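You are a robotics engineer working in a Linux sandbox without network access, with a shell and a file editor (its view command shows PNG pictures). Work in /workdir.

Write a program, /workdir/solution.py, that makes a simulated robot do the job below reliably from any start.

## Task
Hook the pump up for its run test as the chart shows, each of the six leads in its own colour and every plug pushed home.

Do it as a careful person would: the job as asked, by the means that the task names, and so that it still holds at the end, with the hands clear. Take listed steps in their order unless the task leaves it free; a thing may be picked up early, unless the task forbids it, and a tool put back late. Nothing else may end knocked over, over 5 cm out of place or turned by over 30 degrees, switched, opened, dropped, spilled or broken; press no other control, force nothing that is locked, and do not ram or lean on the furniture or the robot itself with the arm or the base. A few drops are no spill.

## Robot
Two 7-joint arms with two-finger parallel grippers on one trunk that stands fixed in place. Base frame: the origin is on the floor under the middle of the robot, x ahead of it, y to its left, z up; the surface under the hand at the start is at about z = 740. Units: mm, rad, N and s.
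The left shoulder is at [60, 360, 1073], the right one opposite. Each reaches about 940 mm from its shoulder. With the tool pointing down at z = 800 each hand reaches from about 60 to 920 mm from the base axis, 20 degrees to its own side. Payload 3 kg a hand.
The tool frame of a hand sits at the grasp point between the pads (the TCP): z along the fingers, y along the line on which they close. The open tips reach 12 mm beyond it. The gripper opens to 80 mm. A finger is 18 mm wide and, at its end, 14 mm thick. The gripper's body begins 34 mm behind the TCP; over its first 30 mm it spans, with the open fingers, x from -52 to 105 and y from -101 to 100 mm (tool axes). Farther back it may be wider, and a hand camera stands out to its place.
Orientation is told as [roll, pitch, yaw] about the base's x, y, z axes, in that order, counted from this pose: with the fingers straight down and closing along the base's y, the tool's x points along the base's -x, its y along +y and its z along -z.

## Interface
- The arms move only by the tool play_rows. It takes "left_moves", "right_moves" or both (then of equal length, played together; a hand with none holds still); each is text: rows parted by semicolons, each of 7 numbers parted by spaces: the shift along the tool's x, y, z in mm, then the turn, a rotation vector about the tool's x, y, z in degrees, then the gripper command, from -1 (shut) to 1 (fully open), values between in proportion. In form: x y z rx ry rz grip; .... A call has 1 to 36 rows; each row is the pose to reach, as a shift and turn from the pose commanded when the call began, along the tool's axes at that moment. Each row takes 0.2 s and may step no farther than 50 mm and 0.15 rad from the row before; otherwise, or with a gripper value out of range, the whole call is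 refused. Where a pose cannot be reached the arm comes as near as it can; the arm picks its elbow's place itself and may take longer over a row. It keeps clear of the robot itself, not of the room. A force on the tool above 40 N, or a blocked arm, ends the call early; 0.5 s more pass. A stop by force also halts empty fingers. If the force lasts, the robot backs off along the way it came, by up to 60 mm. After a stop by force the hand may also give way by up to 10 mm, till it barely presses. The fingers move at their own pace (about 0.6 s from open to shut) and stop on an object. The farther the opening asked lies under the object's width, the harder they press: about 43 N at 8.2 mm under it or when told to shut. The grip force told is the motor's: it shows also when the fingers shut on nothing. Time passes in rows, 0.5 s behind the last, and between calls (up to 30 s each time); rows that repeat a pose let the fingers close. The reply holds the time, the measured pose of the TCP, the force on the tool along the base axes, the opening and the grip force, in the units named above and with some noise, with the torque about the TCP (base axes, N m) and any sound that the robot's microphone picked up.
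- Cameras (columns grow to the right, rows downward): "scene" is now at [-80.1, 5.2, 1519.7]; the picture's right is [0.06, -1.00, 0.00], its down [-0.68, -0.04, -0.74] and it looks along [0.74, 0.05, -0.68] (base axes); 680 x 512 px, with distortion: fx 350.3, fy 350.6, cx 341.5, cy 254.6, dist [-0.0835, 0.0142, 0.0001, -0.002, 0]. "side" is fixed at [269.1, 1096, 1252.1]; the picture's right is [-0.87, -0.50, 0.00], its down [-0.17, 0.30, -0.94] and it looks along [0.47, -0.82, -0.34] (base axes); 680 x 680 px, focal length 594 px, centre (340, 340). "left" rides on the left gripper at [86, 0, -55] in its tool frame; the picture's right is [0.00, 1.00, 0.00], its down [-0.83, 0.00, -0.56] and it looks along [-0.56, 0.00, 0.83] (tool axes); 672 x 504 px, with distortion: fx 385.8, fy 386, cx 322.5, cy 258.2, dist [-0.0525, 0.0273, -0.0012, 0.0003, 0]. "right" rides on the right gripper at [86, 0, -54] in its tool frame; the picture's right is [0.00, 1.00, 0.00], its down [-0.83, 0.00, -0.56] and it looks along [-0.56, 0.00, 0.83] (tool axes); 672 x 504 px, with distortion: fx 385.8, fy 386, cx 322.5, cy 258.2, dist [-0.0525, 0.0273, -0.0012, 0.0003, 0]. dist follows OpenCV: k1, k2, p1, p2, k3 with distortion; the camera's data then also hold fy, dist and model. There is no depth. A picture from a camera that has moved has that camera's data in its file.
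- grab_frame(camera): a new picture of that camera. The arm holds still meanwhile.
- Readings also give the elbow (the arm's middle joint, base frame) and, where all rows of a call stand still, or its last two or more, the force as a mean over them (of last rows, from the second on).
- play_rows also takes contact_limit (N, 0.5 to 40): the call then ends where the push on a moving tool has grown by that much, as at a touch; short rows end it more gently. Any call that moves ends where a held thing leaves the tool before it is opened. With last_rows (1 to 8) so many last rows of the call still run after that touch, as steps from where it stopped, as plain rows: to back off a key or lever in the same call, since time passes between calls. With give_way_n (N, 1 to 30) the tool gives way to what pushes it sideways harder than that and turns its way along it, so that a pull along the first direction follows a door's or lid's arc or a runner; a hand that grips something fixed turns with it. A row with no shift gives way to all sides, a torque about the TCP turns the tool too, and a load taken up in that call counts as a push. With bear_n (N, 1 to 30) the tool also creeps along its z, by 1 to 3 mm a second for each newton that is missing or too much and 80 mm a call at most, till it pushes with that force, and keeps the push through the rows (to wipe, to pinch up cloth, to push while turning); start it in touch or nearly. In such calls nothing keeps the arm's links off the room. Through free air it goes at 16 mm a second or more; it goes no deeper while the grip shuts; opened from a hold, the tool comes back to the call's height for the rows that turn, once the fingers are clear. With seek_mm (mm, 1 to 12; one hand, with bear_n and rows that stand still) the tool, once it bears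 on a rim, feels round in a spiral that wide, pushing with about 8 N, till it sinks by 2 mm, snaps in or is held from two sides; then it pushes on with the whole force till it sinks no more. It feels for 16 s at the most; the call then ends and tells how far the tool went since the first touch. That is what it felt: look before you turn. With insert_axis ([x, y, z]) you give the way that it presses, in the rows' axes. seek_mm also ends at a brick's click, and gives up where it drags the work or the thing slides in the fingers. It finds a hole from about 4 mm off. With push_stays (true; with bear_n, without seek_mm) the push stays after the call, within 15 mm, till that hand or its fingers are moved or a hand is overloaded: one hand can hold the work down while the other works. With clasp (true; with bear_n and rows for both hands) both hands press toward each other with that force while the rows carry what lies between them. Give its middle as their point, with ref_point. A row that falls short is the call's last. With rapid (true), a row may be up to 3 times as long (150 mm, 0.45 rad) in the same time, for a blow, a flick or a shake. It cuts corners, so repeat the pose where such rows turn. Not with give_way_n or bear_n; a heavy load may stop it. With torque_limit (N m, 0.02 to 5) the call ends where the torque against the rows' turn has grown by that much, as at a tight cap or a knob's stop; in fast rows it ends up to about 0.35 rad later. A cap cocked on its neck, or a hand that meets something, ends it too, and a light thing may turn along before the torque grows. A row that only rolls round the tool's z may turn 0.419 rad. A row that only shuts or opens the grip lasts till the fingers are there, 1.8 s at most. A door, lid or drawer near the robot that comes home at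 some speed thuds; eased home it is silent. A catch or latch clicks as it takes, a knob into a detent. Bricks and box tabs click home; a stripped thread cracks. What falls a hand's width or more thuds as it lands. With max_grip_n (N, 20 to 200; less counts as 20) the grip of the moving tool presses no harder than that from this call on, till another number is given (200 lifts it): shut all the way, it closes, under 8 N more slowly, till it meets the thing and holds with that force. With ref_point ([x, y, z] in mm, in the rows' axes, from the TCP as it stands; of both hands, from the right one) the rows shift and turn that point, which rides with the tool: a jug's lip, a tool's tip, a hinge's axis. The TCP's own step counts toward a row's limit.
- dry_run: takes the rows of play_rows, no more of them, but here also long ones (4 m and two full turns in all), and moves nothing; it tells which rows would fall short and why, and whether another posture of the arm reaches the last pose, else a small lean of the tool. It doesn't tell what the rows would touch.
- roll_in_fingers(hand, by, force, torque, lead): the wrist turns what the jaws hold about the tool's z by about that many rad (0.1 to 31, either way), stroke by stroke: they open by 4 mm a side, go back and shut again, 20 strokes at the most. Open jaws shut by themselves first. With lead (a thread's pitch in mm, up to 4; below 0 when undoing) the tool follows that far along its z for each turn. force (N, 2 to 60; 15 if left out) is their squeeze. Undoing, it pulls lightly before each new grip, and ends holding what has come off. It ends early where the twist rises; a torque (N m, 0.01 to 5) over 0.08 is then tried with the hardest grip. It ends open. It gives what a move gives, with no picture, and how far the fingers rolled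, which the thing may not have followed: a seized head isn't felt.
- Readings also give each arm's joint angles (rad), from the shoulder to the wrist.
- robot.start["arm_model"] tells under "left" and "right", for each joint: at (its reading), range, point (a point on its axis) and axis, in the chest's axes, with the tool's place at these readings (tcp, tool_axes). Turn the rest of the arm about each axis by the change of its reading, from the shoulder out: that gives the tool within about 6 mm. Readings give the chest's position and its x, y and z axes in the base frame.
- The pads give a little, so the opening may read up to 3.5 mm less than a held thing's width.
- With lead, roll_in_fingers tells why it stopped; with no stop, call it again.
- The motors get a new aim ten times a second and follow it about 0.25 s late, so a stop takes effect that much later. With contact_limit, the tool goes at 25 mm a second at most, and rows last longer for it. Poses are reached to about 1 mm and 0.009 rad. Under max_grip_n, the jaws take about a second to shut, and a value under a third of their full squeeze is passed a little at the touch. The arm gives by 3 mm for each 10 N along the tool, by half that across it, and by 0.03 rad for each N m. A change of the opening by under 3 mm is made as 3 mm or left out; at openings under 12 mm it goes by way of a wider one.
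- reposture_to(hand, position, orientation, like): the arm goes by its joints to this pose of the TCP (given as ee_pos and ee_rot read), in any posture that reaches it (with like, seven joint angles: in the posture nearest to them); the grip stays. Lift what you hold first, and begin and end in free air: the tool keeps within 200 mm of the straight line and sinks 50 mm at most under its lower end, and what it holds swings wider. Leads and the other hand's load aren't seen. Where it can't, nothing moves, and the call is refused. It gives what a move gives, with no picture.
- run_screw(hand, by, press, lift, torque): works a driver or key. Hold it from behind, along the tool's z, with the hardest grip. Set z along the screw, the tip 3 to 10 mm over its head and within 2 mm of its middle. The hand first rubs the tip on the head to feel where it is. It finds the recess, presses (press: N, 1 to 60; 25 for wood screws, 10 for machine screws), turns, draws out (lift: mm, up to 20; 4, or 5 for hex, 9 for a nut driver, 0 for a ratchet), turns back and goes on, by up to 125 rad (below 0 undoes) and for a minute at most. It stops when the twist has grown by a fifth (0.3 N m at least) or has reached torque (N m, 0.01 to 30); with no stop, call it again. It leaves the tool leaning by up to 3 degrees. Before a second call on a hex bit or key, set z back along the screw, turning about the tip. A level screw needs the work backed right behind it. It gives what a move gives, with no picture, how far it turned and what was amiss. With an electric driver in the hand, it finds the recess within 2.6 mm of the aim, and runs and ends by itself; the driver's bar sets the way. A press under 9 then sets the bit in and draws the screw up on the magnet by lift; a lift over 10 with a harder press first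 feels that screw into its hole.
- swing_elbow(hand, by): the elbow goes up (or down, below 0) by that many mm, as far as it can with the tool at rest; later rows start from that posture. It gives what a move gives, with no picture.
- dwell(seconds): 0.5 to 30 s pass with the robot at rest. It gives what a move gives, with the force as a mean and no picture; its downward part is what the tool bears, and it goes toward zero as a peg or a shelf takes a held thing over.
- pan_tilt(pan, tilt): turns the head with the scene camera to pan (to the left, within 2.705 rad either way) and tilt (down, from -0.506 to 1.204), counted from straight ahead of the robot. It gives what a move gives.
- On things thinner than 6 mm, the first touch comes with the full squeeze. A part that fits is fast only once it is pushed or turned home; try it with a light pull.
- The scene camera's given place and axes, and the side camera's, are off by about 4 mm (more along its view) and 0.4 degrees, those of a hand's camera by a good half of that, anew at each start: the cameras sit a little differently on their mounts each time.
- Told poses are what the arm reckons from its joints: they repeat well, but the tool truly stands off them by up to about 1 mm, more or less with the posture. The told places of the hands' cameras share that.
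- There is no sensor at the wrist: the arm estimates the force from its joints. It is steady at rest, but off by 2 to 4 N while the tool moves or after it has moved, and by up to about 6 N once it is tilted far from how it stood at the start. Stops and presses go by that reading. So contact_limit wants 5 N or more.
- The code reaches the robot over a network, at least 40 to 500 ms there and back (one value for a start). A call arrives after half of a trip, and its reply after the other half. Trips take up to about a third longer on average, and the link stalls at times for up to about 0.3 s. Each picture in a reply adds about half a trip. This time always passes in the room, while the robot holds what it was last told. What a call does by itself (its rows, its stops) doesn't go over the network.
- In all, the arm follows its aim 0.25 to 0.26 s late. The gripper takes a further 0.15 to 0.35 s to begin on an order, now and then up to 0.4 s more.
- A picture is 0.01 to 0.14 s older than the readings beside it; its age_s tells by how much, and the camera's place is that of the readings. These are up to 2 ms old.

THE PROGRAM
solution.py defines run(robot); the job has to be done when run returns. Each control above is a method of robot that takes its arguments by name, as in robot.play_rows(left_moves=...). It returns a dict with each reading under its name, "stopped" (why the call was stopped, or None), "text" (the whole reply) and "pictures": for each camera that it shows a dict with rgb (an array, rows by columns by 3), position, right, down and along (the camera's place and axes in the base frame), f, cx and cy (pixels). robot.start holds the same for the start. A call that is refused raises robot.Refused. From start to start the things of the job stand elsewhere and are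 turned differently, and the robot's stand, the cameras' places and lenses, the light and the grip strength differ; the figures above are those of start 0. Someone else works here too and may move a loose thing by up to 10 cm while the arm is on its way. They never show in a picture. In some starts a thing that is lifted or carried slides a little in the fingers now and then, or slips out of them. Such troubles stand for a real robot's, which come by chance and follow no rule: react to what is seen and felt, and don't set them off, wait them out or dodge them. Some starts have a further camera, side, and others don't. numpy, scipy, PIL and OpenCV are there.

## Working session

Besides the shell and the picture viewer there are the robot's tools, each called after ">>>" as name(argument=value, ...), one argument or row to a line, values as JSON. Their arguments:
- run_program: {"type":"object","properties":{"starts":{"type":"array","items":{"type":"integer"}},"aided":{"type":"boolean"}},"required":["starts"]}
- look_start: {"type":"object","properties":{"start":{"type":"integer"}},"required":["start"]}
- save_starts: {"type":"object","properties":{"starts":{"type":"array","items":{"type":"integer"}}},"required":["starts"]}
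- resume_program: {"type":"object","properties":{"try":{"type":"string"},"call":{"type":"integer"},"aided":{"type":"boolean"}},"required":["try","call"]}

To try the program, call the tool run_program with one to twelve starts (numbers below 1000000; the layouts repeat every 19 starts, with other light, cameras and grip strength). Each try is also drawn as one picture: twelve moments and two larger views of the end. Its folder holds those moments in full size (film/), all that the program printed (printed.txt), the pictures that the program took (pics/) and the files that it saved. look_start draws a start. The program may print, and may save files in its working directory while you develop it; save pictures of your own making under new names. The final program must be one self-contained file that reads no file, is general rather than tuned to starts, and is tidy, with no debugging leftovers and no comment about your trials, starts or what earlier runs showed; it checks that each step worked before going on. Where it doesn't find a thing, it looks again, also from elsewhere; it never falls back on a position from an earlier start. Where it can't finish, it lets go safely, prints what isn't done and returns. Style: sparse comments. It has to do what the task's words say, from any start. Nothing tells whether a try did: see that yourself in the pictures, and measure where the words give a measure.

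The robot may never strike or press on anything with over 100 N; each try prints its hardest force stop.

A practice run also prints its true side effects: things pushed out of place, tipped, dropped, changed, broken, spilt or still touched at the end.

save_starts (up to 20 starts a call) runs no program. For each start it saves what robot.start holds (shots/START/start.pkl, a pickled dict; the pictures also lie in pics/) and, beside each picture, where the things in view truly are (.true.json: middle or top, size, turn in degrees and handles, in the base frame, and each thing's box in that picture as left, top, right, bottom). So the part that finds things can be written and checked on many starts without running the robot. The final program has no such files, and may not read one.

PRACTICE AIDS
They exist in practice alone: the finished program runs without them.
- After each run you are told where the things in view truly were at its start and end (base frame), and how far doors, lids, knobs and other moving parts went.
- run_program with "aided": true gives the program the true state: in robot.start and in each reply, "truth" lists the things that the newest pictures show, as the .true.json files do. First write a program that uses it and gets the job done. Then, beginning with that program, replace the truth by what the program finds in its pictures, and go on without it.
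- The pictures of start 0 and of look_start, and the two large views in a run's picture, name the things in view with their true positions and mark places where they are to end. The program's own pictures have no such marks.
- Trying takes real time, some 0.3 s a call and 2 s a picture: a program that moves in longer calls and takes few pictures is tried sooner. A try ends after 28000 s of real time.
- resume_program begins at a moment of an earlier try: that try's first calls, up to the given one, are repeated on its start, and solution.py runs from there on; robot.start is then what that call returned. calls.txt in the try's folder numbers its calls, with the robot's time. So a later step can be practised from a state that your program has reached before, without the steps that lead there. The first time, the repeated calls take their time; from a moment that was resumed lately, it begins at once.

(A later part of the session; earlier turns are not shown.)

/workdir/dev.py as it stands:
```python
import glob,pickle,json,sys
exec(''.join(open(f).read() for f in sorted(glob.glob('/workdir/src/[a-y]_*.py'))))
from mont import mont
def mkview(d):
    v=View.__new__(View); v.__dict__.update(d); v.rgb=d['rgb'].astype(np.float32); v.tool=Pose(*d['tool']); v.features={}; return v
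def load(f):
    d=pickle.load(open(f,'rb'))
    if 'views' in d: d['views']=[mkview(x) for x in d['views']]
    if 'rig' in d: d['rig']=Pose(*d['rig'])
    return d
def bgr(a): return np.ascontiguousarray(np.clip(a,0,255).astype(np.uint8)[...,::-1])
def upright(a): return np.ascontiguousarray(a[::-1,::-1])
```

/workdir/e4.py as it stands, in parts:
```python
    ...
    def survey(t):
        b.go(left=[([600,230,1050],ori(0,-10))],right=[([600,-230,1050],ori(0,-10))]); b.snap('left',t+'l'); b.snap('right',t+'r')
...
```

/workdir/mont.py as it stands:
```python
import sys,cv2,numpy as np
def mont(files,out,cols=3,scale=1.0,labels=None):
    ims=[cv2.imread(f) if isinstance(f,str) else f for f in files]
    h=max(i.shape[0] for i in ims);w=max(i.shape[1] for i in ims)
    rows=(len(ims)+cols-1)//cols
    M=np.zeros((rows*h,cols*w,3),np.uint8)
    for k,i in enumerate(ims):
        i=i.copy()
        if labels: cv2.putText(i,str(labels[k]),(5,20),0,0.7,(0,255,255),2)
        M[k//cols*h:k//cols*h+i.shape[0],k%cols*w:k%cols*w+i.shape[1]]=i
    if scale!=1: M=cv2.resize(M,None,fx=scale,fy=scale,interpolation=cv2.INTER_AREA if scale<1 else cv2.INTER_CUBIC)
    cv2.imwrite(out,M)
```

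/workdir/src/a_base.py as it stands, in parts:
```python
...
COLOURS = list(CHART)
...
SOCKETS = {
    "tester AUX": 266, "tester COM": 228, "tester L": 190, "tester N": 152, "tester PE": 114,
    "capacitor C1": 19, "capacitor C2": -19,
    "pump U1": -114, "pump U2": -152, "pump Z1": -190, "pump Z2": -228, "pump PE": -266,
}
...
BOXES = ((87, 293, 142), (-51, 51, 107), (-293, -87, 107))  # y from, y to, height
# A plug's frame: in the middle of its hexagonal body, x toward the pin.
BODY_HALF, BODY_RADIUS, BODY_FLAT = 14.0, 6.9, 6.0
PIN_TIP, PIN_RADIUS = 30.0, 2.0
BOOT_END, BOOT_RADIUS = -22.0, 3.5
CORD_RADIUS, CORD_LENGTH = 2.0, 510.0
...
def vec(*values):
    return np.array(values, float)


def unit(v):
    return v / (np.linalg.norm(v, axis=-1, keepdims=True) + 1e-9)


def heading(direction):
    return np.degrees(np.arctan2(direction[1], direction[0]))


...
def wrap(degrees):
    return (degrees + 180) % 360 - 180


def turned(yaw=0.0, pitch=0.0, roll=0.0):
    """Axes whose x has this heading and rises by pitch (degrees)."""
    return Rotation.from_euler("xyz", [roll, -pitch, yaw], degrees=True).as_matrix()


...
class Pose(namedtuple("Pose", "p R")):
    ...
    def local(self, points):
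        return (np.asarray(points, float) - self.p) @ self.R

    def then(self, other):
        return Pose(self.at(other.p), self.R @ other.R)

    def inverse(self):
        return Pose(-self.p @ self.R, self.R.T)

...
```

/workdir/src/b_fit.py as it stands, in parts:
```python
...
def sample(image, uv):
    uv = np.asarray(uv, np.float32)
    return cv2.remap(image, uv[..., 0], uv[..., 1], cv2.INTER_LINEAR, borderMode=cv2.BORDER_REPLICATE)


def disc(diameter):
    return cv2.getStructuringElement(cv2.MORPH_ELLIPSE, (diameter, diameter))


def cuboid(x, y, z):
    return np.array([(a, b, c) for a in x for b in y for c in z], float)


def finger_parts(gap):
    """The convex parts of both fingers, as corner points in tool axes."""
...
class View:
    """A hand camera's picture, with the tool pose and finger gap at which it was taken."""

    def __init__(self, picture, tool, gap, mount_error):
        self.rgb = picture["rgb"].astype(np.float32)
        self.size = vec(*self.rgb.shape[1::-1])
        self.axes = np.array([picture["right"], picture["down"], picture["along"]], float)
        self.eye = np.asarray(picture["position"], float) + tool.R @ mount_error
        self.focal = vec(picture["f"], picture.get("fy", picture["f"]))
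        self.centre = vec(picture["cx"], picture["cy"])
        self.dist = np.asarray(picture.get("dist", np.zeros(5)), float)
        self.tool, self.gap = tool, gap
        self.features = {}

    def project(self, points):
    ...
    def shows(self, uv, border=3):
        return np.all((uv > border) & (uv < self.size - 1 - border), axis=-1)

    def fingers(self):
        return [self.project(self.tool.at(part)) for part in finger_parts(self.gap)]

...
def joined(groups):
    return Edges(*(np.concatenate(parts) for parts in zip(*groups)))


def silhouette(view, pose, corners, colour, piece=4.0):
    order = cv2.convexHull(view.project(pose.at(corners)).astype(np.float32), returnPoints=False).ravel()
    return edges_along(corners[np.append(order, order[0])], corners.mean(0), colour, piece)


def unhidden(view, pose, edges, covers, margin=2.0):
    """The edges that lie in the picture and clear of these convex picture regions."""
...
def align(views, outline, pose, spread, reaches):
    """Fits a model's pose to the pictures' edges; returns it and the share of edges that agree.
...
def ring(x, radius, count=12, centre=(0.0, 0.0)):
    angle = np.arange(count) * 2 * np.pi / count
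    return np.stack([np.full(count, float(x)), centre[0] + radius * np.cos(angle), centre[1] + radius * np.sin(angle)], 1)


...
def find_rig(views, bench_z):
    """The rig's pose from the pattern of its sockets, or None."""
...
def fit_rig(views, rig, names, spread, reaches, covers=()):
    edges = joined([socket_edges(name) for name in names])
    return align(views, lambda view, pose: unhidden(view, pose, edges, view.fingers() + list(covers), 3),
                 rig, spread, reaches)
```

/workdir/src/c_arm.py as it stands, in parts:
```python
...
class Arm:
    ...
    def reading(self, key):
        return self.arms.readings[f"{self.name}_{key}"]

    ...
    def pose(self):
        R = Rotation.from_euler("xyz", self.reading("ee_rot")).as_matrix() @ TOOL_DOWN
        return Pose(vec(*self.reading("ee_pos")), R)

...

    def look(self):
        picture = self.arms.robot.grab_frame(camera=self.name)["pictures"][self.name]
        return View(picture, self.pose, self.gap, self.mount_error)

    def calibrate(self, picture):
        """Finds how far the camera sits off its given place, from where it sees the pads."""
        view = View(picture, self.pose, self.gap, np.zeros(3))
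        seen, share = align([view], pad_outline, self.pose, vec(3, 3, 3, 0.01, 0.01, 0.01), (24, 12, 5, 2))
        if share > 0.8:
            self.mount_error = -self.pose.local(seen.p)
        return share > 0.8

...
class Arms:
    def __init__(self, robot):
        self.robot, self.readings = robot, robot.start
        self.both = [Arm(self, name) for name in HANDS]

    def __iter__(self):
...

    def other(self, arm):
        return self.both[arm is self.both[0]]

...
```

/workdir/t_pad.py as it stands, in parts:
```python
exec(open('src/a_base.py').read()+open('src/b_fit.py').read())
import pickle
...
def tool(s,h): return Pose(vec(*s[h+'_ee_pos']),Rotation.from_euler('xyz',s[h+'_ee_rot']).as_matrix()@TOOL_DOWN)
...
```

View /workdir/v/h.png

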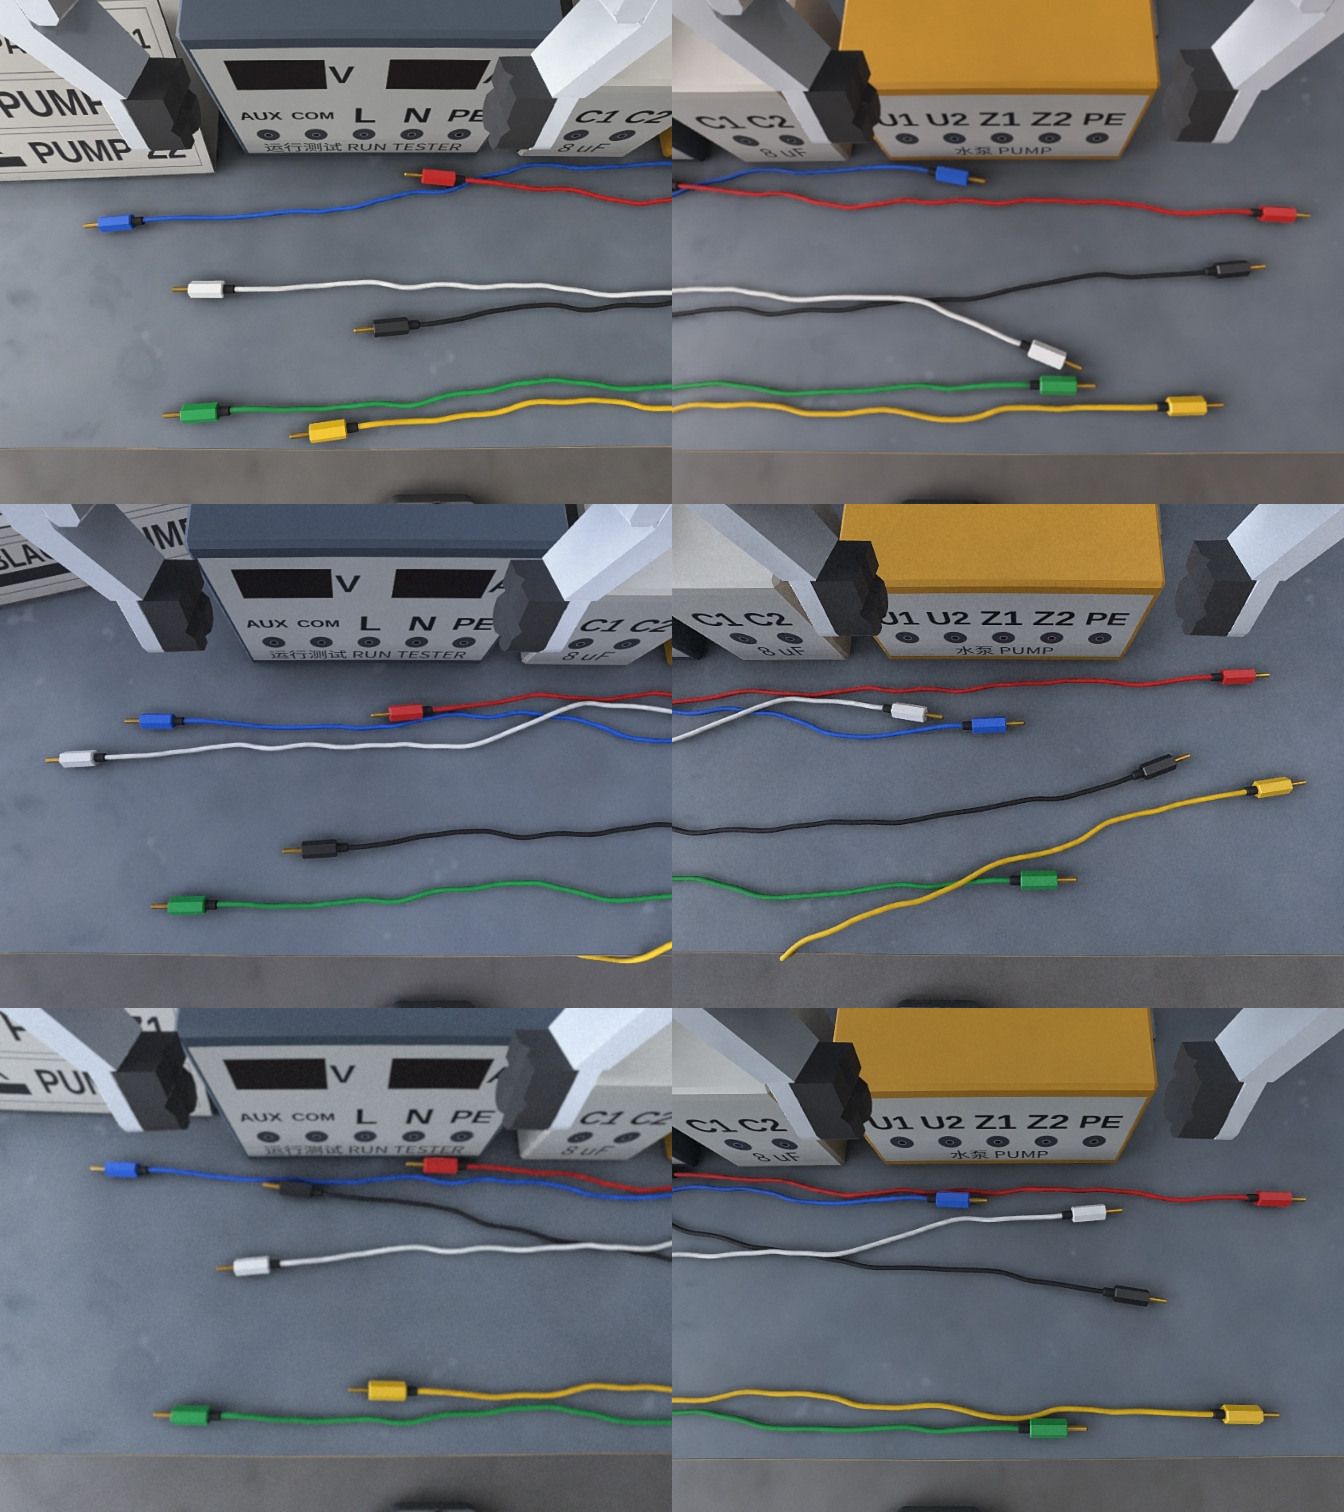

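```bash
cd /workdir; python3 - <<'EOF'
s=open('src/b_fit.py').read()
s=s.replace('''    def __init__(self, picture, tool, gap, mount_error):
''','''    def __init__(self, picture, frame, tool, gap, mount_error):
''')
s=s.replace('''picture["along"]], float)
        self.eye = np.asarray(picture["position"], float) + tool.R @ mount_error''','''picture["along"]], float) @ frame.R
        self.eye = frame.local(picture["position"]) + tool.R @ mount_error''')
s+='''def plug_body():
    return np.vstack([ring(end * x, radius, 6) for end in (1, -1)
                      for x, radius in ((BODY_HALF - CHAMFER, BODY_RADIUS), (BODY_HALF, BODY_RADIUS - CHAMFER))])


def rod(start, end, radius):
    return np.vstack([ring(start, radius), ring(end, radius)])


def plug_outline(colour, covers=()):
    """Makes the outline function of a plug: body, boot and pin, each where the others leave it in sight."""
    body, boot = plug_body(), rod(BOOT_END, -BODY_HALF, BOOT_RADIUS)
    pin = np.vstack([rod(BODY_HALF, PIN_TIP - 1.5, PIN_RADIUS), ring(PIN_TIP, 0.7)])
    cord = np.vstack([ring(BOOT_END, CORD_RADIUS), ring(BOOT_END - 14, 2 * CORD_RADIUS)])

    def outline(view, pose):
        spread = {name: view.project(pose.at(part)) for name, part in
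                  (("body", body), ("boot", boot), ("pin", pin), ("cord", cord))}
        from_behind = pose.local(view.eye)[0] < -BODY_HALF
        hidden_by = {
            "body": ["boot", "cord"] if from_behind else ["pin"],
            "boot": ["cord"] if from_behind and colour != "black" else ["cord", "body"],
            "pin": ["body"],
        }
        groups = []
        for name, part, paint in (("body", body, colour), ("boot", boot, "black"), ("pin", pin, "yellow")):
            hiding = [spread[other] for other in hidden_by[name]] + view.fingers() + list(covers)
            groups.append(unhidden(view, pose, silhouette(view, pose, part, paint, 3.0), hiding, 1.5))
        return joined(groups)

    return outline


'''
s=s.replace("def plug_body():","\ndef plug_body():",1).replace("\n\n\n\ndef plug_body","\n\n\ndef plug_body")
open('src/b_fit.py','w').write(s)
s=open('src/a_base.py').read()
s=s.replace("BODY_HALF, BODY_RADIUS, BODY_FLAT = 14.0, 6.9, 6.0","BODY_HALF, BODY_RADIUS, BODY_FLAT, CHAMFER = 14.0, 6.9, 6.0, 1.0")
s=s.replace("PIN_TIP, PIN_RADIUS = 30.0, 2.0","PIN_TIP, PIN_RADIUS = 30.0, 2.0")
open('src/a_base.py','w').write(s)
s=open('src/c_arm.py').read()
s=s.replace('''        return Pose(vec(*self.reading("ee_pos")), R)''','''        return self.arms.frame.inverse().then(Pose(vec(*self.reading("ee_pos")), R))''')
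s=s.replace('''    def look(self):
        picture = self.arms.robot.grab_frame(camera=self.name)["pictures"][self.name]
        return View(picture, self.pose, self.gap, self.mount_error)

    def calibrate(self, picture):
        """Finds how far the camera sits off its given place, from where it sees the pads."""
        view = View(picture, self.pose, self.gap, np.zeros(3))
''','''    def look(self, reply=None):
        reply = reply or self.arms.robot.grab_frame(camera=self.name)
        return View(reply["pictures"][self.name], self.arms.frame, self.pose, self.gap, self.mount_error)

    def calibrate(self, reply=None):
        """Finds how far the camera sits off its given place, from where it sees the pads."""
        view = self.look(reply)
''')
s=s.replace("            self.mount_error = -self.pose.local(seen.p)","            self.mount_error = self.mount_error - self.pose.local(seen.p)")
s=s.replace('''        self.robot, self.readings = robot, robot.start
''','''        self.robot, self.readings = robot, robot.start
        self.frame = Pose(np.zeros(3), np.eye(3))
''')
s=s.replace('''    def other(self''','''    def work_in(self, frame):
        """From now on poses and pictures are told in this frame."""
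        self.frame = self.frame.then(frame)
        for arm in self:
            arm.aim = frame.inverse().then(arm.aim)

    def other(self''')
open('src/c_arm.py','w').write(s)
EOF
cat > src/d_bench.py <<'EOF'
# ---------------------------------------------------------------- the bench from above (rig frame, 1 mm cells)

MAP_FROM, MAP_SHAPE, MAP_Z = vec(-330, -640), (420, 1280), 4.0
CELLS = np.dstack([*(np.indices(MAP_SHAPE) + MAP_FROM[:, None, None]), np.full(MAP_SHAPE, MAP_Z)])
HUES = {"red": (1.8, 0.48, 0.43), "blue": (0.49, 0.92, 1.67), "green": (0.48, 1.35, 0.7), "yellow": (2, 1.6, 0.53)}
RIG_PARTS = [cuboid((0, BOX_DEPTH), (a, b), (0, h)) for a, b, h in BOXES] + [cuboid((4, BOX_DEPTH), (-312, 312), (0, 20))]

Plug = namedtuple("Plug", "colour pose")


def cell_of(points):
    cells = np.rint(np.asarray(points)[..., :2] - MAP_FROM).astype(int)
    return np.clip(cells[..., 0], 0, MAP_SHAPE[0] - 1), np.clip(cells[..., 1], 0, MAP_SHAPE[1] - 1)


def paint(layer, points, value):
    corners = np.clip(np.rint(points[:, :2] - MAP_FROM), -5000, 5000).astype(np.int32)[:, ::-1]
    cv2.fillConvexPoly(layer, cv2.convexHull(corners), value)


def grown(layer, radius):
    return cv2.dilate(layer, disc(2 * radius + 1))


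def from_above(view, things):
    """The picture's log colours on the map's cells, and the cells that these things leave in sight."""
    uv = view.project(CELLS)
    hidden = np.zeros(MAP_SHAPE, np.uint8)
    for part in things + [view.tool.at(part) for part in finger_parts(view.gap)]:
        stretch = (view.eye[2] - MAP_Z) / np.maximum(view.eye[2] - part[:, 2:], 1)
        paint(hidden, view.eye + (part - view.eye) * stretch, 1)
    colours = np.log(sample(cv2.GaussianBlur(view.rgb, (0, 0), 0.6), uv) + 10)
    return colours, view.shows(uv) & (grown(hidden, 1) == 0)


def find_front_edge(views):
    """The x of the bench's front edge, from its brown facing; None where it doesn't show."""
    profiles = []
    for view in views:
        colours, seen = from_above(view, [])
        brown = np.ma.array(colours[..., 0] - colours[..., 2], mask=~seen)[:200, 240:-240]
        profiles.append(np.ma.median(brown[:-5] - brown[5:], axis=1).filled(0))
    drop = ndimage.uniform_filter1d(np.mean(profiles, 0), 3)
    return MAP_FROM[0] + np.argmax(drop) + 4 if drop.max() > 0.1 else None


def find_fixtures(views):
    """Cells behind the leads or beside the bench that show something large, such as the chart."""
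    found = np.zeros(MAP_SHAPE, np.uint8)
    for view in views:
        colours, seen = from_above(view, RIG_PARTS)
        tint = colours - np.median(colours[seen & (CELLS[..., 0] > -220)], axis=0)
        odd = seen & (tint.mean(2) + 2 * np.ptp(tint, axis=2) > 0.4) & (CELLS[..., 0] > -150)
        odd = cv2.morphologyEx(odd.astype(np.uint8), cv2.MORPH_OPEN, disc(7))
        found |= cv2.morphologyEx(cv2.morphologyEx(odd, cv2.MORPH_CLOSE, disc(13)), cv2.MORPH_OPEN, disc(27))
    count, labels, stats, _ = cv2.connectedComponentsWithStats(grown(found, 12))
    fixtures = np.zeros(MAP_SHAPE, np.uint8)
    for k in range(1, count):
        if stats[k, cv2.CC_STAT_AREA] > 5000:
            outline = CELLS[(labels == k) & (found > 0)]
            paint(fixtures, np.vstack([outline, outline + (400, 0, 0)]), 1)
    return grown(fixtures, 3) > 0


class Survey:
    """What lies where on the bench: a score for each colour in each cell, and the loose plugs."""

    def __init__(self, views, bare, standing):
        tint, nearest = np.zeros((*MAP_SHAPE, 3), np.float32), np.full(MAP_SHAPE, np.inf)
        self.views, self.source = views, np.zeros(MAP_SHAPE, int)
        for k, view in enumerate(views):
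            colours, seen = from_above(view, RIG_PARTS + standing)
            seen &= bare
            if not seen.any():
                continue
            distance = np.where(seen, np.linalg.norm(CELLS - view.eye, axis=2), np.inf)
            better = distance < nearest
            tint[better] = (colours - self.background(colours, seen))[better]
            nearest[better], self.source[better] = distance[better], k
        self.seen = np.isfinite(nearest)
        light = tint.mean(2)
        hues = np.log(list(HUES.values()))
        along = (tint - light[..., None]) @ unit(hues - hues.mean(1, keepdims=True)).T.astype(np.float32)
        vivid = np.clip((along.max(2) - 0.12) / 0.25, 0, 1)
        self.scores = {name: vivid * (along.argmax(2) == k) for k, name in enumerate(HUES)}
        self.scores["white"] = np.clip((light - 0.15) / 0.2, 0, 1) * (1 - vivid)
        self.scores["black"] = np.clip((-light - 0.3) / 0.25, 0, 1) * (1 - vivid)

    @staticmethod
    def background(colours, seen):
        coarse, known = colours[2::5, 2::5], seen[2::5, 2::5]
        coarse = np.where(known[..., None], coarse, np.median(colours[seen], axis=0))
        smooth = cv2.medianBlur((coarse * 45).astype(np.uint8), 13).astype(np.float32) / 45
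        return cv2.resize(cv2.GaussianBlur(smooth, (0, 0), 1.5), MAP_SHAPE[::-1])

    def likeness(self, colour, places, yaws):
        """How much a plug of this colour each place and heading looks."""
        own, brass, dark = (self.scores[name] for name in (colour, "yellow", "black"))
        c, s = np.cos(yaws), np.sin(yaws)

        def mean(layer, xs, ys):
            x, y = (grid.reshape(-1, 1) for grid in np.meshgrid(xs, ys))
            offsets = np.stack([x * c - y * s, x * s + y * c], -1)
            return layer[cell_of(places[:, None, None, :2] + offsets)].mean(1)

        return (mean(own, range(-12, 13, 3), (-4, 0, 4)) - 0.5 * mean(own, range(-12, 13, 6), (-11, 11))
                - 0.3 * mean(own, (19, 23, 27), (-6, 6)) - 0.2 * mean(own, (-19, -25), (-7, 7))
                + 0.4 * mean(brass, range(19, 29, 2), (-1, 0, 1)) + 0.25 * mean(dark, (-17, -19), (-1, 1))
                + 0.3 * mean(own, (-26, -29, -32), (-1, 0, 1)))

    def find_plugs(self, colour, count):
        solid = cv2.filter2D(self.scores[colour].astype(np.float32), -1, disc(11) / disc(11).sum())
        places = CELLS[::2, ::2][solid[::2, ::2] > 0.6][:3000]
        yaws = np.radians(np.arange(0, 360, 6))
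        likeness = self.likeness(colour, places, yaws) if len(places) else np.zeros((1, 1))
        plugs = []
        while len(plugs) < count and likeness.max() > 0.85:
            at, yaw = np.unravel_index(likeness.argmax(), likeness.shape)
            pose = Pose(vec(*places[at, :2], BODY_FLAT), turned(np.degrees(yaws[yaw])))
            view = self.views[self.source[cell_of(pose.p)]]
            fitted, share = align([view], plug_outline(colour), pose, vec(3, 2, 0.01, 0.01, 0.01, 5), (4, 2.5, 2))
            plugs.append(Plug(colour, fitted if share > 0.4 else pose))
            self.notes.append((colour, round(float(likeness.max()), 2), round(share, 2)))
            likeness[np.linalg.norm(places - places[at], axis=1) < 14] = 0
        return plugs

    notes = []


EOF
sed -i 's|^BOXES = .*|BOXES, BOX_DEPTH = ((87, 293, 142), (-51, 51, 107), (-293, -87, 107)), 130  # y from, y to, height|' src/a_base.py
cat >> dev.py <<'EOF'
def reframe(v,rig):
    v.eye=rig.local(v.eye); v.axes=v.axes@rig.R; v.tool=rig.inverse().then(v.tool); return v
PAL={'red':(0,0,255),'blue':(255,80,0),'green':(0,200,0),'yellow':(0,230,230),'white':(255,255,255),'black':(0,0,0)}
def draw_survey(sv,plugs=(),extra=None):
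    im=np.full((*MAP_SHAPE,3),120.)
    im[~sv.seen]=(90,60,90)
    for c,s in sv.scores.items(): im=im*(1-s[...,None])+s[...,None]*np.array(PAL[c])
    im=im.astype(np.uint8)
    def px(p): return tuple(int(round(v)) for v in (p[:2]-MAP_FROM)[::-1])
    for p in plugs:
        cv2.polylines(im,[np.array([px(q) for q in p.pose.at([(-16,10,0),(16,10,0),(34,0,0),(16,-10,0),(-16,-10,0)])])],True,(255,0,255))
    if extra: extra(im,px)
    return upright(im)
class FakeRobot:
    def __init__(s,start): s.start=start
def start_views(i):
    st=pickle.load(open(f'/workdir/shots/{i}/start.pkl','rb')); arms=Arms(FakeRobot(st))
    for a in arms: a.calibrate(st)
    vs=[a.look(st) for a in arms]; rig=find_rig(vs,740); rig,_=fit_rig(vs,rig,SOCKETS,vec(5,5,1,.01,.01,.5),(8,4,2))
    return [reframe(v,rig) for v in vs],rig
EOF
cat > t_sv.py <<'EOF'
from dev import *
import time
ims=[]
for i in (0,1,3,4,5,7,8,9,10,11):
    vs,rig=start_views(i)
    edge=find_front_edge(vs); fx=find_fixtures(vs)
    d=load(f'runs/007_start{i}/survey.pkl'); views=[reframe(v,rig) for v in d['views']]
    t=time.time(); Survey.notes=[]
    sv=Survey(views,~fx&(CELLS[...,0]>edge-12),[]); plugs=[p for c in COLOURS for p in sv.find_plugs(c,3)]
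    err=[]
    for p in plugs:
        q=rig.then(p.pose); T=[x for x in d['truth'] if x['name']==p.colour+' test plug']
        if T:
            x=min(T,key=lambda x:np.linalg.norm(q.p-x['centre'])); e=(q.at((4.5,0,0))-x['centre'])@q.R
            err.append((e[0],e[1],wrap(heading(q.R[:,0])-90-x['yaw'])))
    err=np.array(err)
    print(i,edge,len(plugs),round(time.time()-t,1),'err',np.abs(err).max(0).round(1),err.mean(0).round(1),'minlike',min(n[1] for n in sv.notes),'minshare',min(n[2] for n in sv.notes),[n for n in sv.notes if n[1]<1.3])
    ims.append(draw_survey(sv,plugs)[:350])
mont(ims[:5],'v/h.png',cols=1); mont(ims[5:],'v/g.png',cols=1)
EOF
python3 t_sv.py
```

```text
0 -242.0 17 1.0 err [102.8 100.7 179.1] [ 2.7  8.4 50.6] minlike 0.9 minshare 0.27 [('red', 1.16, 0.35), ('blue', 1.16, 0.46), ('white', 0.9, 0.27)]
1 -242.0 17 0.9 err [222.4 122.4 179. ] [26.7 -8.6 11.7] minlike 0.99 minshare 0.32 [('red', 1.09, 0.32), ('blue', 1.14, 0.34), ('white', 0.99, 0.5), ('black', 1.17, 0.57)]
3 -240.0 16 0.9 err [ 49.7   4.1 179.8] [ 12.    0.1 -13.7] minlike 1.09 minshare 0.22 [('red', 1.09, 0.32), ('blue', 1.13, 0.32), ('black', 1.25, 0.33)]
4 -243.0 17 0.8 err [190.3   4.8 178.9] [  0.1  -0.1 -24.5] minlike 1.09 minshare 0.17 [('red', 1.09, 0.27), ('blue', 1.11, 0.17), ('green', 1.23, 0.32), ('black', 1.1, 0.41)]
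5 -243.0 16 0.9 err [ 47.5   5.3 178.8] [ 11.9  -0.4 -13.7] minlike 1.08 minshare 0.29 [('red', 1.2, 0.56), ('blue', 1.08, 0.29), ('black', 1.15, 0.45)]
7 -242.0 16 0.8 err [ 45.9   2.5 179.1] [11.6 -0.4 13.8] minlike 1.15 minshare 0.28 [('red', 1.17, 0.33), ('blue', 1.15, 0.42)]
8 -242.0 17 0.8 err [175.2 217.4 180. ] [23.  15.6  7.6] minlike 0.98 minshare 0.26 [('red', 1.15, 0.29), ('blue', 1.12, 0.39), ('white', 0.98, 0.26), ('black', 1.29, 0.48)]
9 -242.0 18 0.8 err [210.5 166.7 178.6] [ -3.3 -11.1   6.5] minlike 0.9 minshare 0.17 [('red', 1.21, 0.53), ('blue', 1.05, 0.4), ('green', 0.9, 0.37), ('white', 1.11, 0.17), ('black', 1.19, 0.46)]
10 -242.0 18 0.8 err [199.2  50.  179.6] [-0.2 -2.9 18.5] minlike 0.92 minshare 0.1 [('red', 1.17, 0.41), ('blue', 1.16, 0.3), ('green', 0.92, 0.17), ('white', 0.93, 0.1), ('black', 1.28, 0.57)]
11 -240.0 17 0.8 err [ 45.4   7.7 179.8] [13.2  0.  25.5] minlike 0.86 minshare 0.19 [('red', 1.17, 0.31), ('blue', 1.05, 0.49), ('green', 0.86, 0.27)]
```

View /workdir/v/h.png

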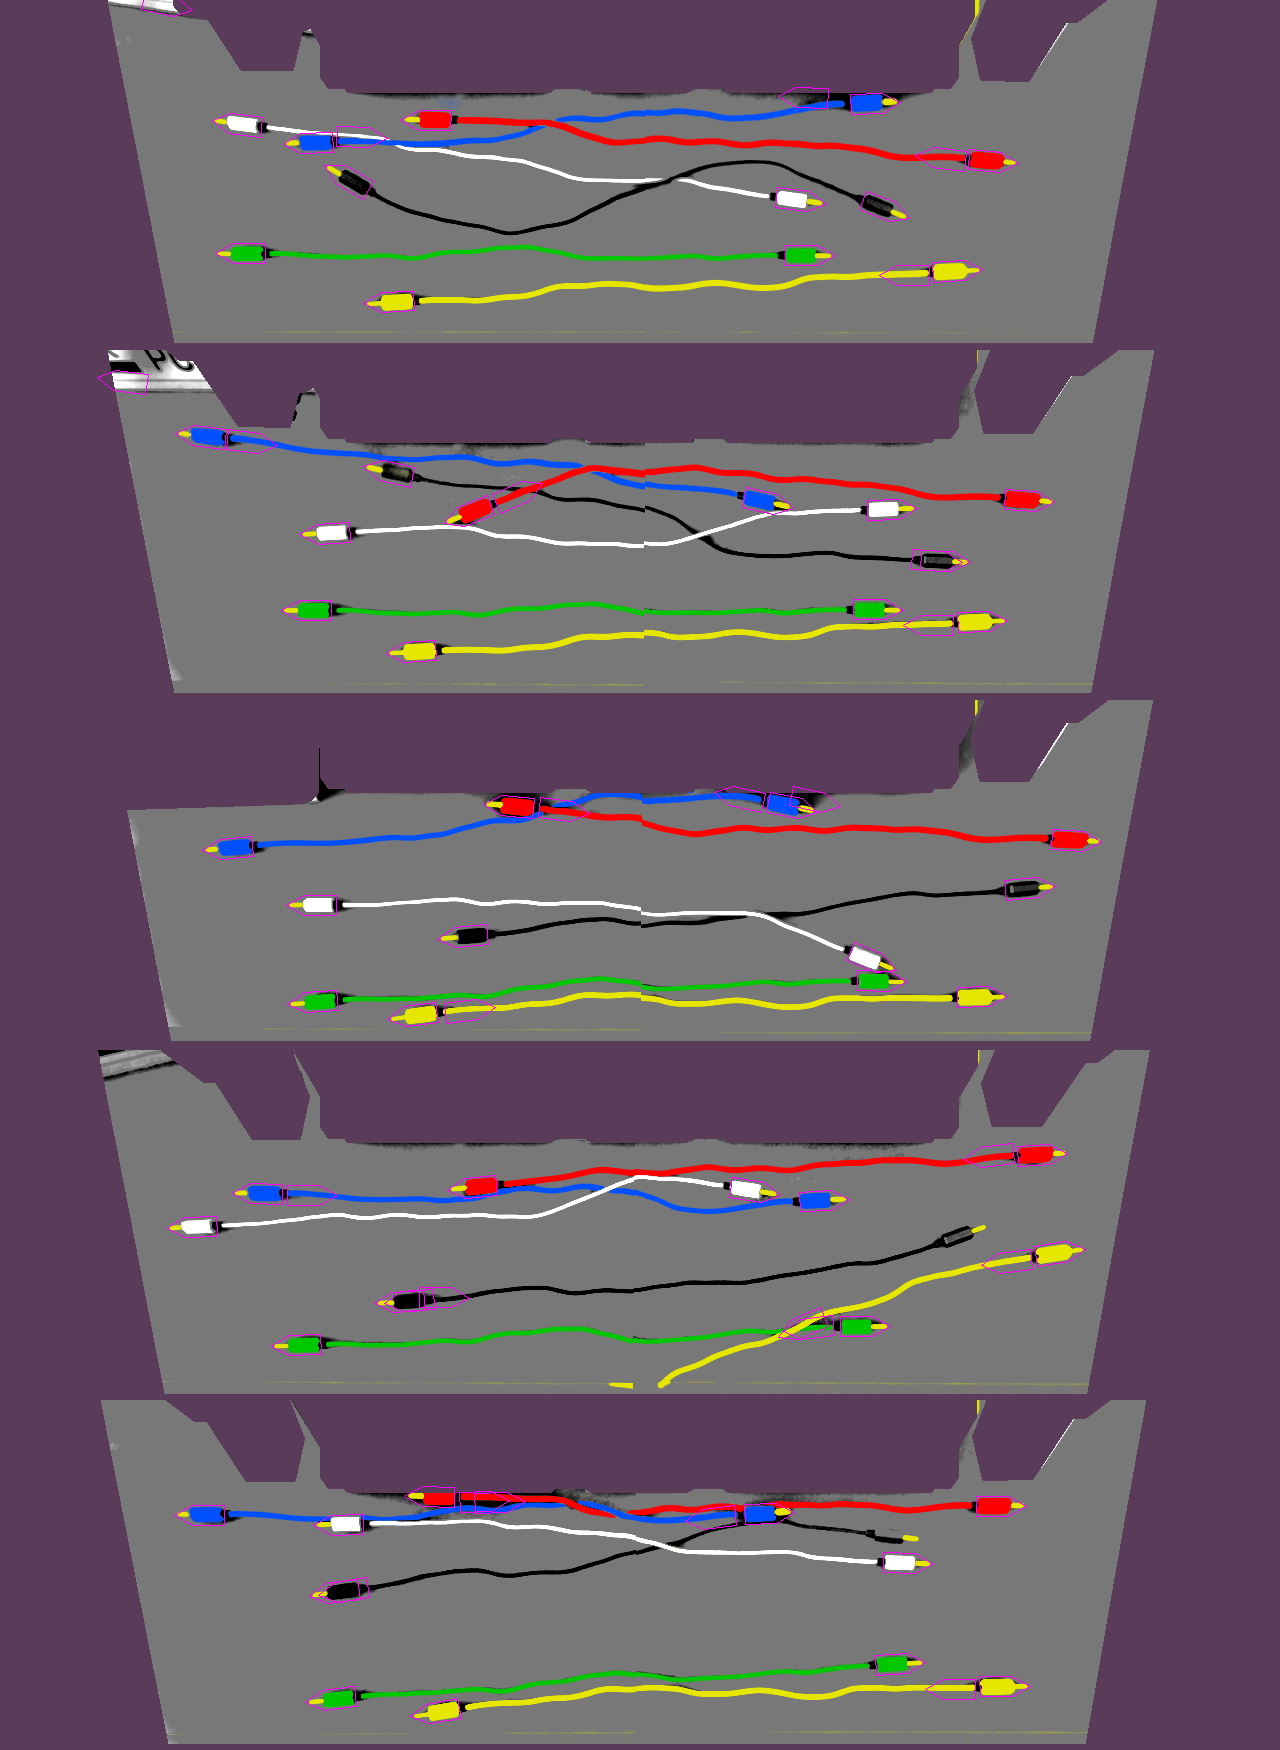

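```bash
cd /workdir; cat > t2.py <<'EOF'
from dev import *
ims=[]
for i,k,(x,y) in ((4,1,(-95,-318)),(5,1,(-48,-250)),(1,0,(-35,243)),(1,1,(-122,-297)),(9,0,(-30,268)),(11,0,(-10,95)),(3,1,(-98,-383)),(5,1,(-24,-120))):
    vs,rig=start_views(i)
    d=load(f'runs/007_start{i}/survey.pkl'); v=reframe(d['views'][k],rig)
    u,w=v.project(vec(x,y,6)).astype(int)
    c=cv2.getRectSubPix(v.rgb,(84,60),(float(u),float(w)))
    ims.append(cv2.resize(upright(bgr(c*1.5)),None,fx=4,fy=4,interpolation=cv2.INTER_CUBIC))
mont(ims,'v/h.png',cols=4)
EOF
python3 t2.py
```

```text
(no output)
```

View /workdir/v/h.png

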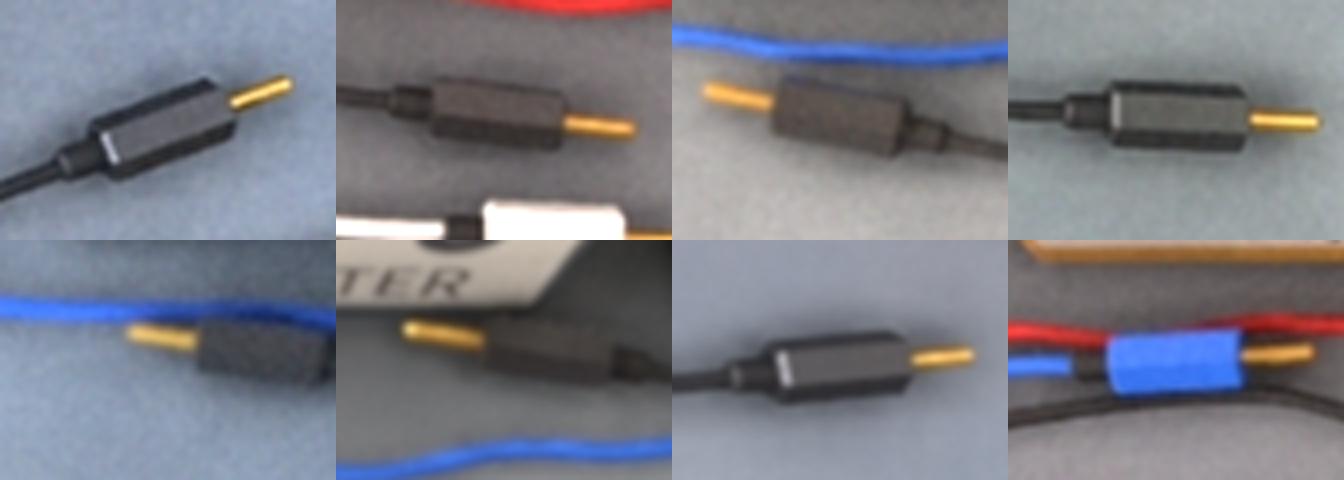

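```bash
cd /workdir; python3 - <<'EOF'
s=open('src/d_bench.py').read()
a=s.index("        vivid = np.clip((along.max(2)"); b=s.index("    @staticmethod\n    def background")
s=s[:a]+'''        grey = 1 - ramp(along.max(2), 0.15, 0.35)
        self.scores = {name: crisp(along[..., k], 0.2) * (along.argmax(2) == k) for k, name in enumerate(HUES)}
        self.scores["white"] = crisp(light, 0.2) * grey
        self.scores["black"] = crisp(-light, 0.35) * grey
        self.dim = ramp(-light, 0.08, 0.28) * grey
        self.brass = crisp(along[..., 3], 0.15) * (along[..., 3] > 0.8 * along.max(2))

'''+s[b:]
s=s.replace('''def from_above(''','''def ramp(values, low, high):
    return np.clip((values - low) / (high - low), 0, 1)


def crisp(response, least):
    """1 inside things that give this response, 0 on their blurred fringe and elsewhere."""
    peak = grown(np.maximum(response, 1e-3), 4)
    return ramp(response / peak, 0.45, 0.7) * ramp(response, least, least + 0.12)


def from_above(''')
a=s.index("    def likeness("); b=s.index("        yaws = np.radians")
s=s[:a]+'''    def likeness(self, colour, places, yaws):
        """How much like a plug of this colour each place and heading looks."""
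        own = self.scores[colour]
        body, pin_weight = (self.dim, 1.0) if colour == "black" else (own, 0.5)
        c, s = np.cos(yaws), np.sin(yaws)

        def mean(layer, xs, ys):
            x, y = (grid.reshape(-1, 1) for grid in np.meshgrid(xs, ys))
            offsets = np.stack([x * c - y * s, x * s + y * c], -1)
            return layer[cell_of(places[:, None, None, :2] + offsets)].mean(1)

        along = range(-12, 13, 3)
        filled = np.minimum(mean(body, along, (-4.5, -2.5)), mean(body, along, (2.5, 4.5)))
        pin = mean(self.brass, range(18, 29, 2), (-1, 0, 1)) - mean(self.brass, (35, 39), (-1, 1))
        spill = mean(own, (-10, 0, 10), (-11, 11)) + mean(own, (19, 23, 27), (-6, 6)) + mean(own, (-19, -25), (-7, 7))
        tail = mean(self.dim, (-17, -19), (-1, 1)) + mean(own, (-26, -29, -32), (-1, 0, 1))
        return (1.5 - pin_weight) * filled + pin_weight * pin + 0.25 * (tail - spill)

    def find_plugs(self, colour, count):
        body = self.dim if colour == "black" else self.scores[colour]
        likely = cv2.filter2D(body.astype(np.float32), -1, disc(11) / disc(11).sum()) > 0.6
        if colour == "black":
            likely &= cv2.dilate(self.brass.astype(np.float32), np.ones((41, 41))) > 0.8
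        places = CELLS[::2, ::2][likely[::2, ::2]][:3000]
'''+s[b:]
s=s.replace("likeness.max() > 0.85","likeness.max() > 0.9")
s=s.replace("            likeness[np.linalg.norm(places - places[at], axis=1) < 14] = 0","""            near = np.abs(pose.local(places))
            likeness[(near[:, 0] < 30) & (near[:, 1] < 10)] = 0""")
open('src/d_bench.py','w').write(s)
s=open('t_sv.py').read()
s=s.replace("if n[1]<1.3","if n[1]<1.55").replace("        if T:","        if T and min(np.linalg.norm(q.p-x['centre']) for x in T)<12:")
open('t_sv.py','w').write(s)
EOF
python3 t_sv.py
```

```text
0 -242.0 13 0.8 err [2.1 0.8 1. ] [1.1 0.4 0. ] minlike 1.33 minshare 0.45 [('black', 1.33, 0.45)]
1 -242.0 14 0.8 err [3.9 2.1 1.2] [ 2.3 -0.  -0.3] minlike 1.0 minshare 0.15 [('white', 1.0, 0.15), ('black', 1.33, 0.38)]
3 -240.0 13 0.7 err [3.4 2.1 0.9] [ 1.3 -0.4  0.3] minlike 1.42 minshare 0.27 [('black', 1.42, 0.27)]
4 -243.0 12 0.6 err [4.  1.1 0.5] [1.8 0.2 0.1] minlike 1.39 minshare 0.36 [('black', 1.39, 0.36)]
5 -243.0 13 0.8 err [3.7 1.5 1.4] [ 1.9 -0.1 -0.2] minlike 1.52 minshare 0.64 [('black', 1.52, 0.64)]
7 -242.0 14 0.8 err [2.6 2.3 0.9] [ 1.6 -0.5  0.1] minlike 0.95 minshare 0.4 [('red', 0.95, 0.4), ('black', 1.46, 0.57)]
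8 -242.0 14 0.7 err [3.8 1.  0.4] [ 1.5  0.2 -0. ] minlike 0.98 minshare 0.19 [('white', 0.98, 0.19), ('black', 1.33, 0.46)]
9 -242.0 14 0.8 err [1.7 1.7 0.9] [0.2 0.5 0.4] minlike 1.04 minshare 0.17 [('white', 1.04, 0.17), ('black', 1.37, 0.43)]
10 -242.0 13 0.8 err [  3.7   1.9 179.6] [ 2.1 -0.7  0.1] minlike 1.43 minshare 0.62 [('white', 1.43, 0.98)]
11 -240.0 13 0.7 err [1.3 1.2 0.5] [ 0.6 -0.4  0.1] minlike 1.33 minshare 0.4 [('black', 1.35, 0.4), ('black', 1.33, 0.47)]
```

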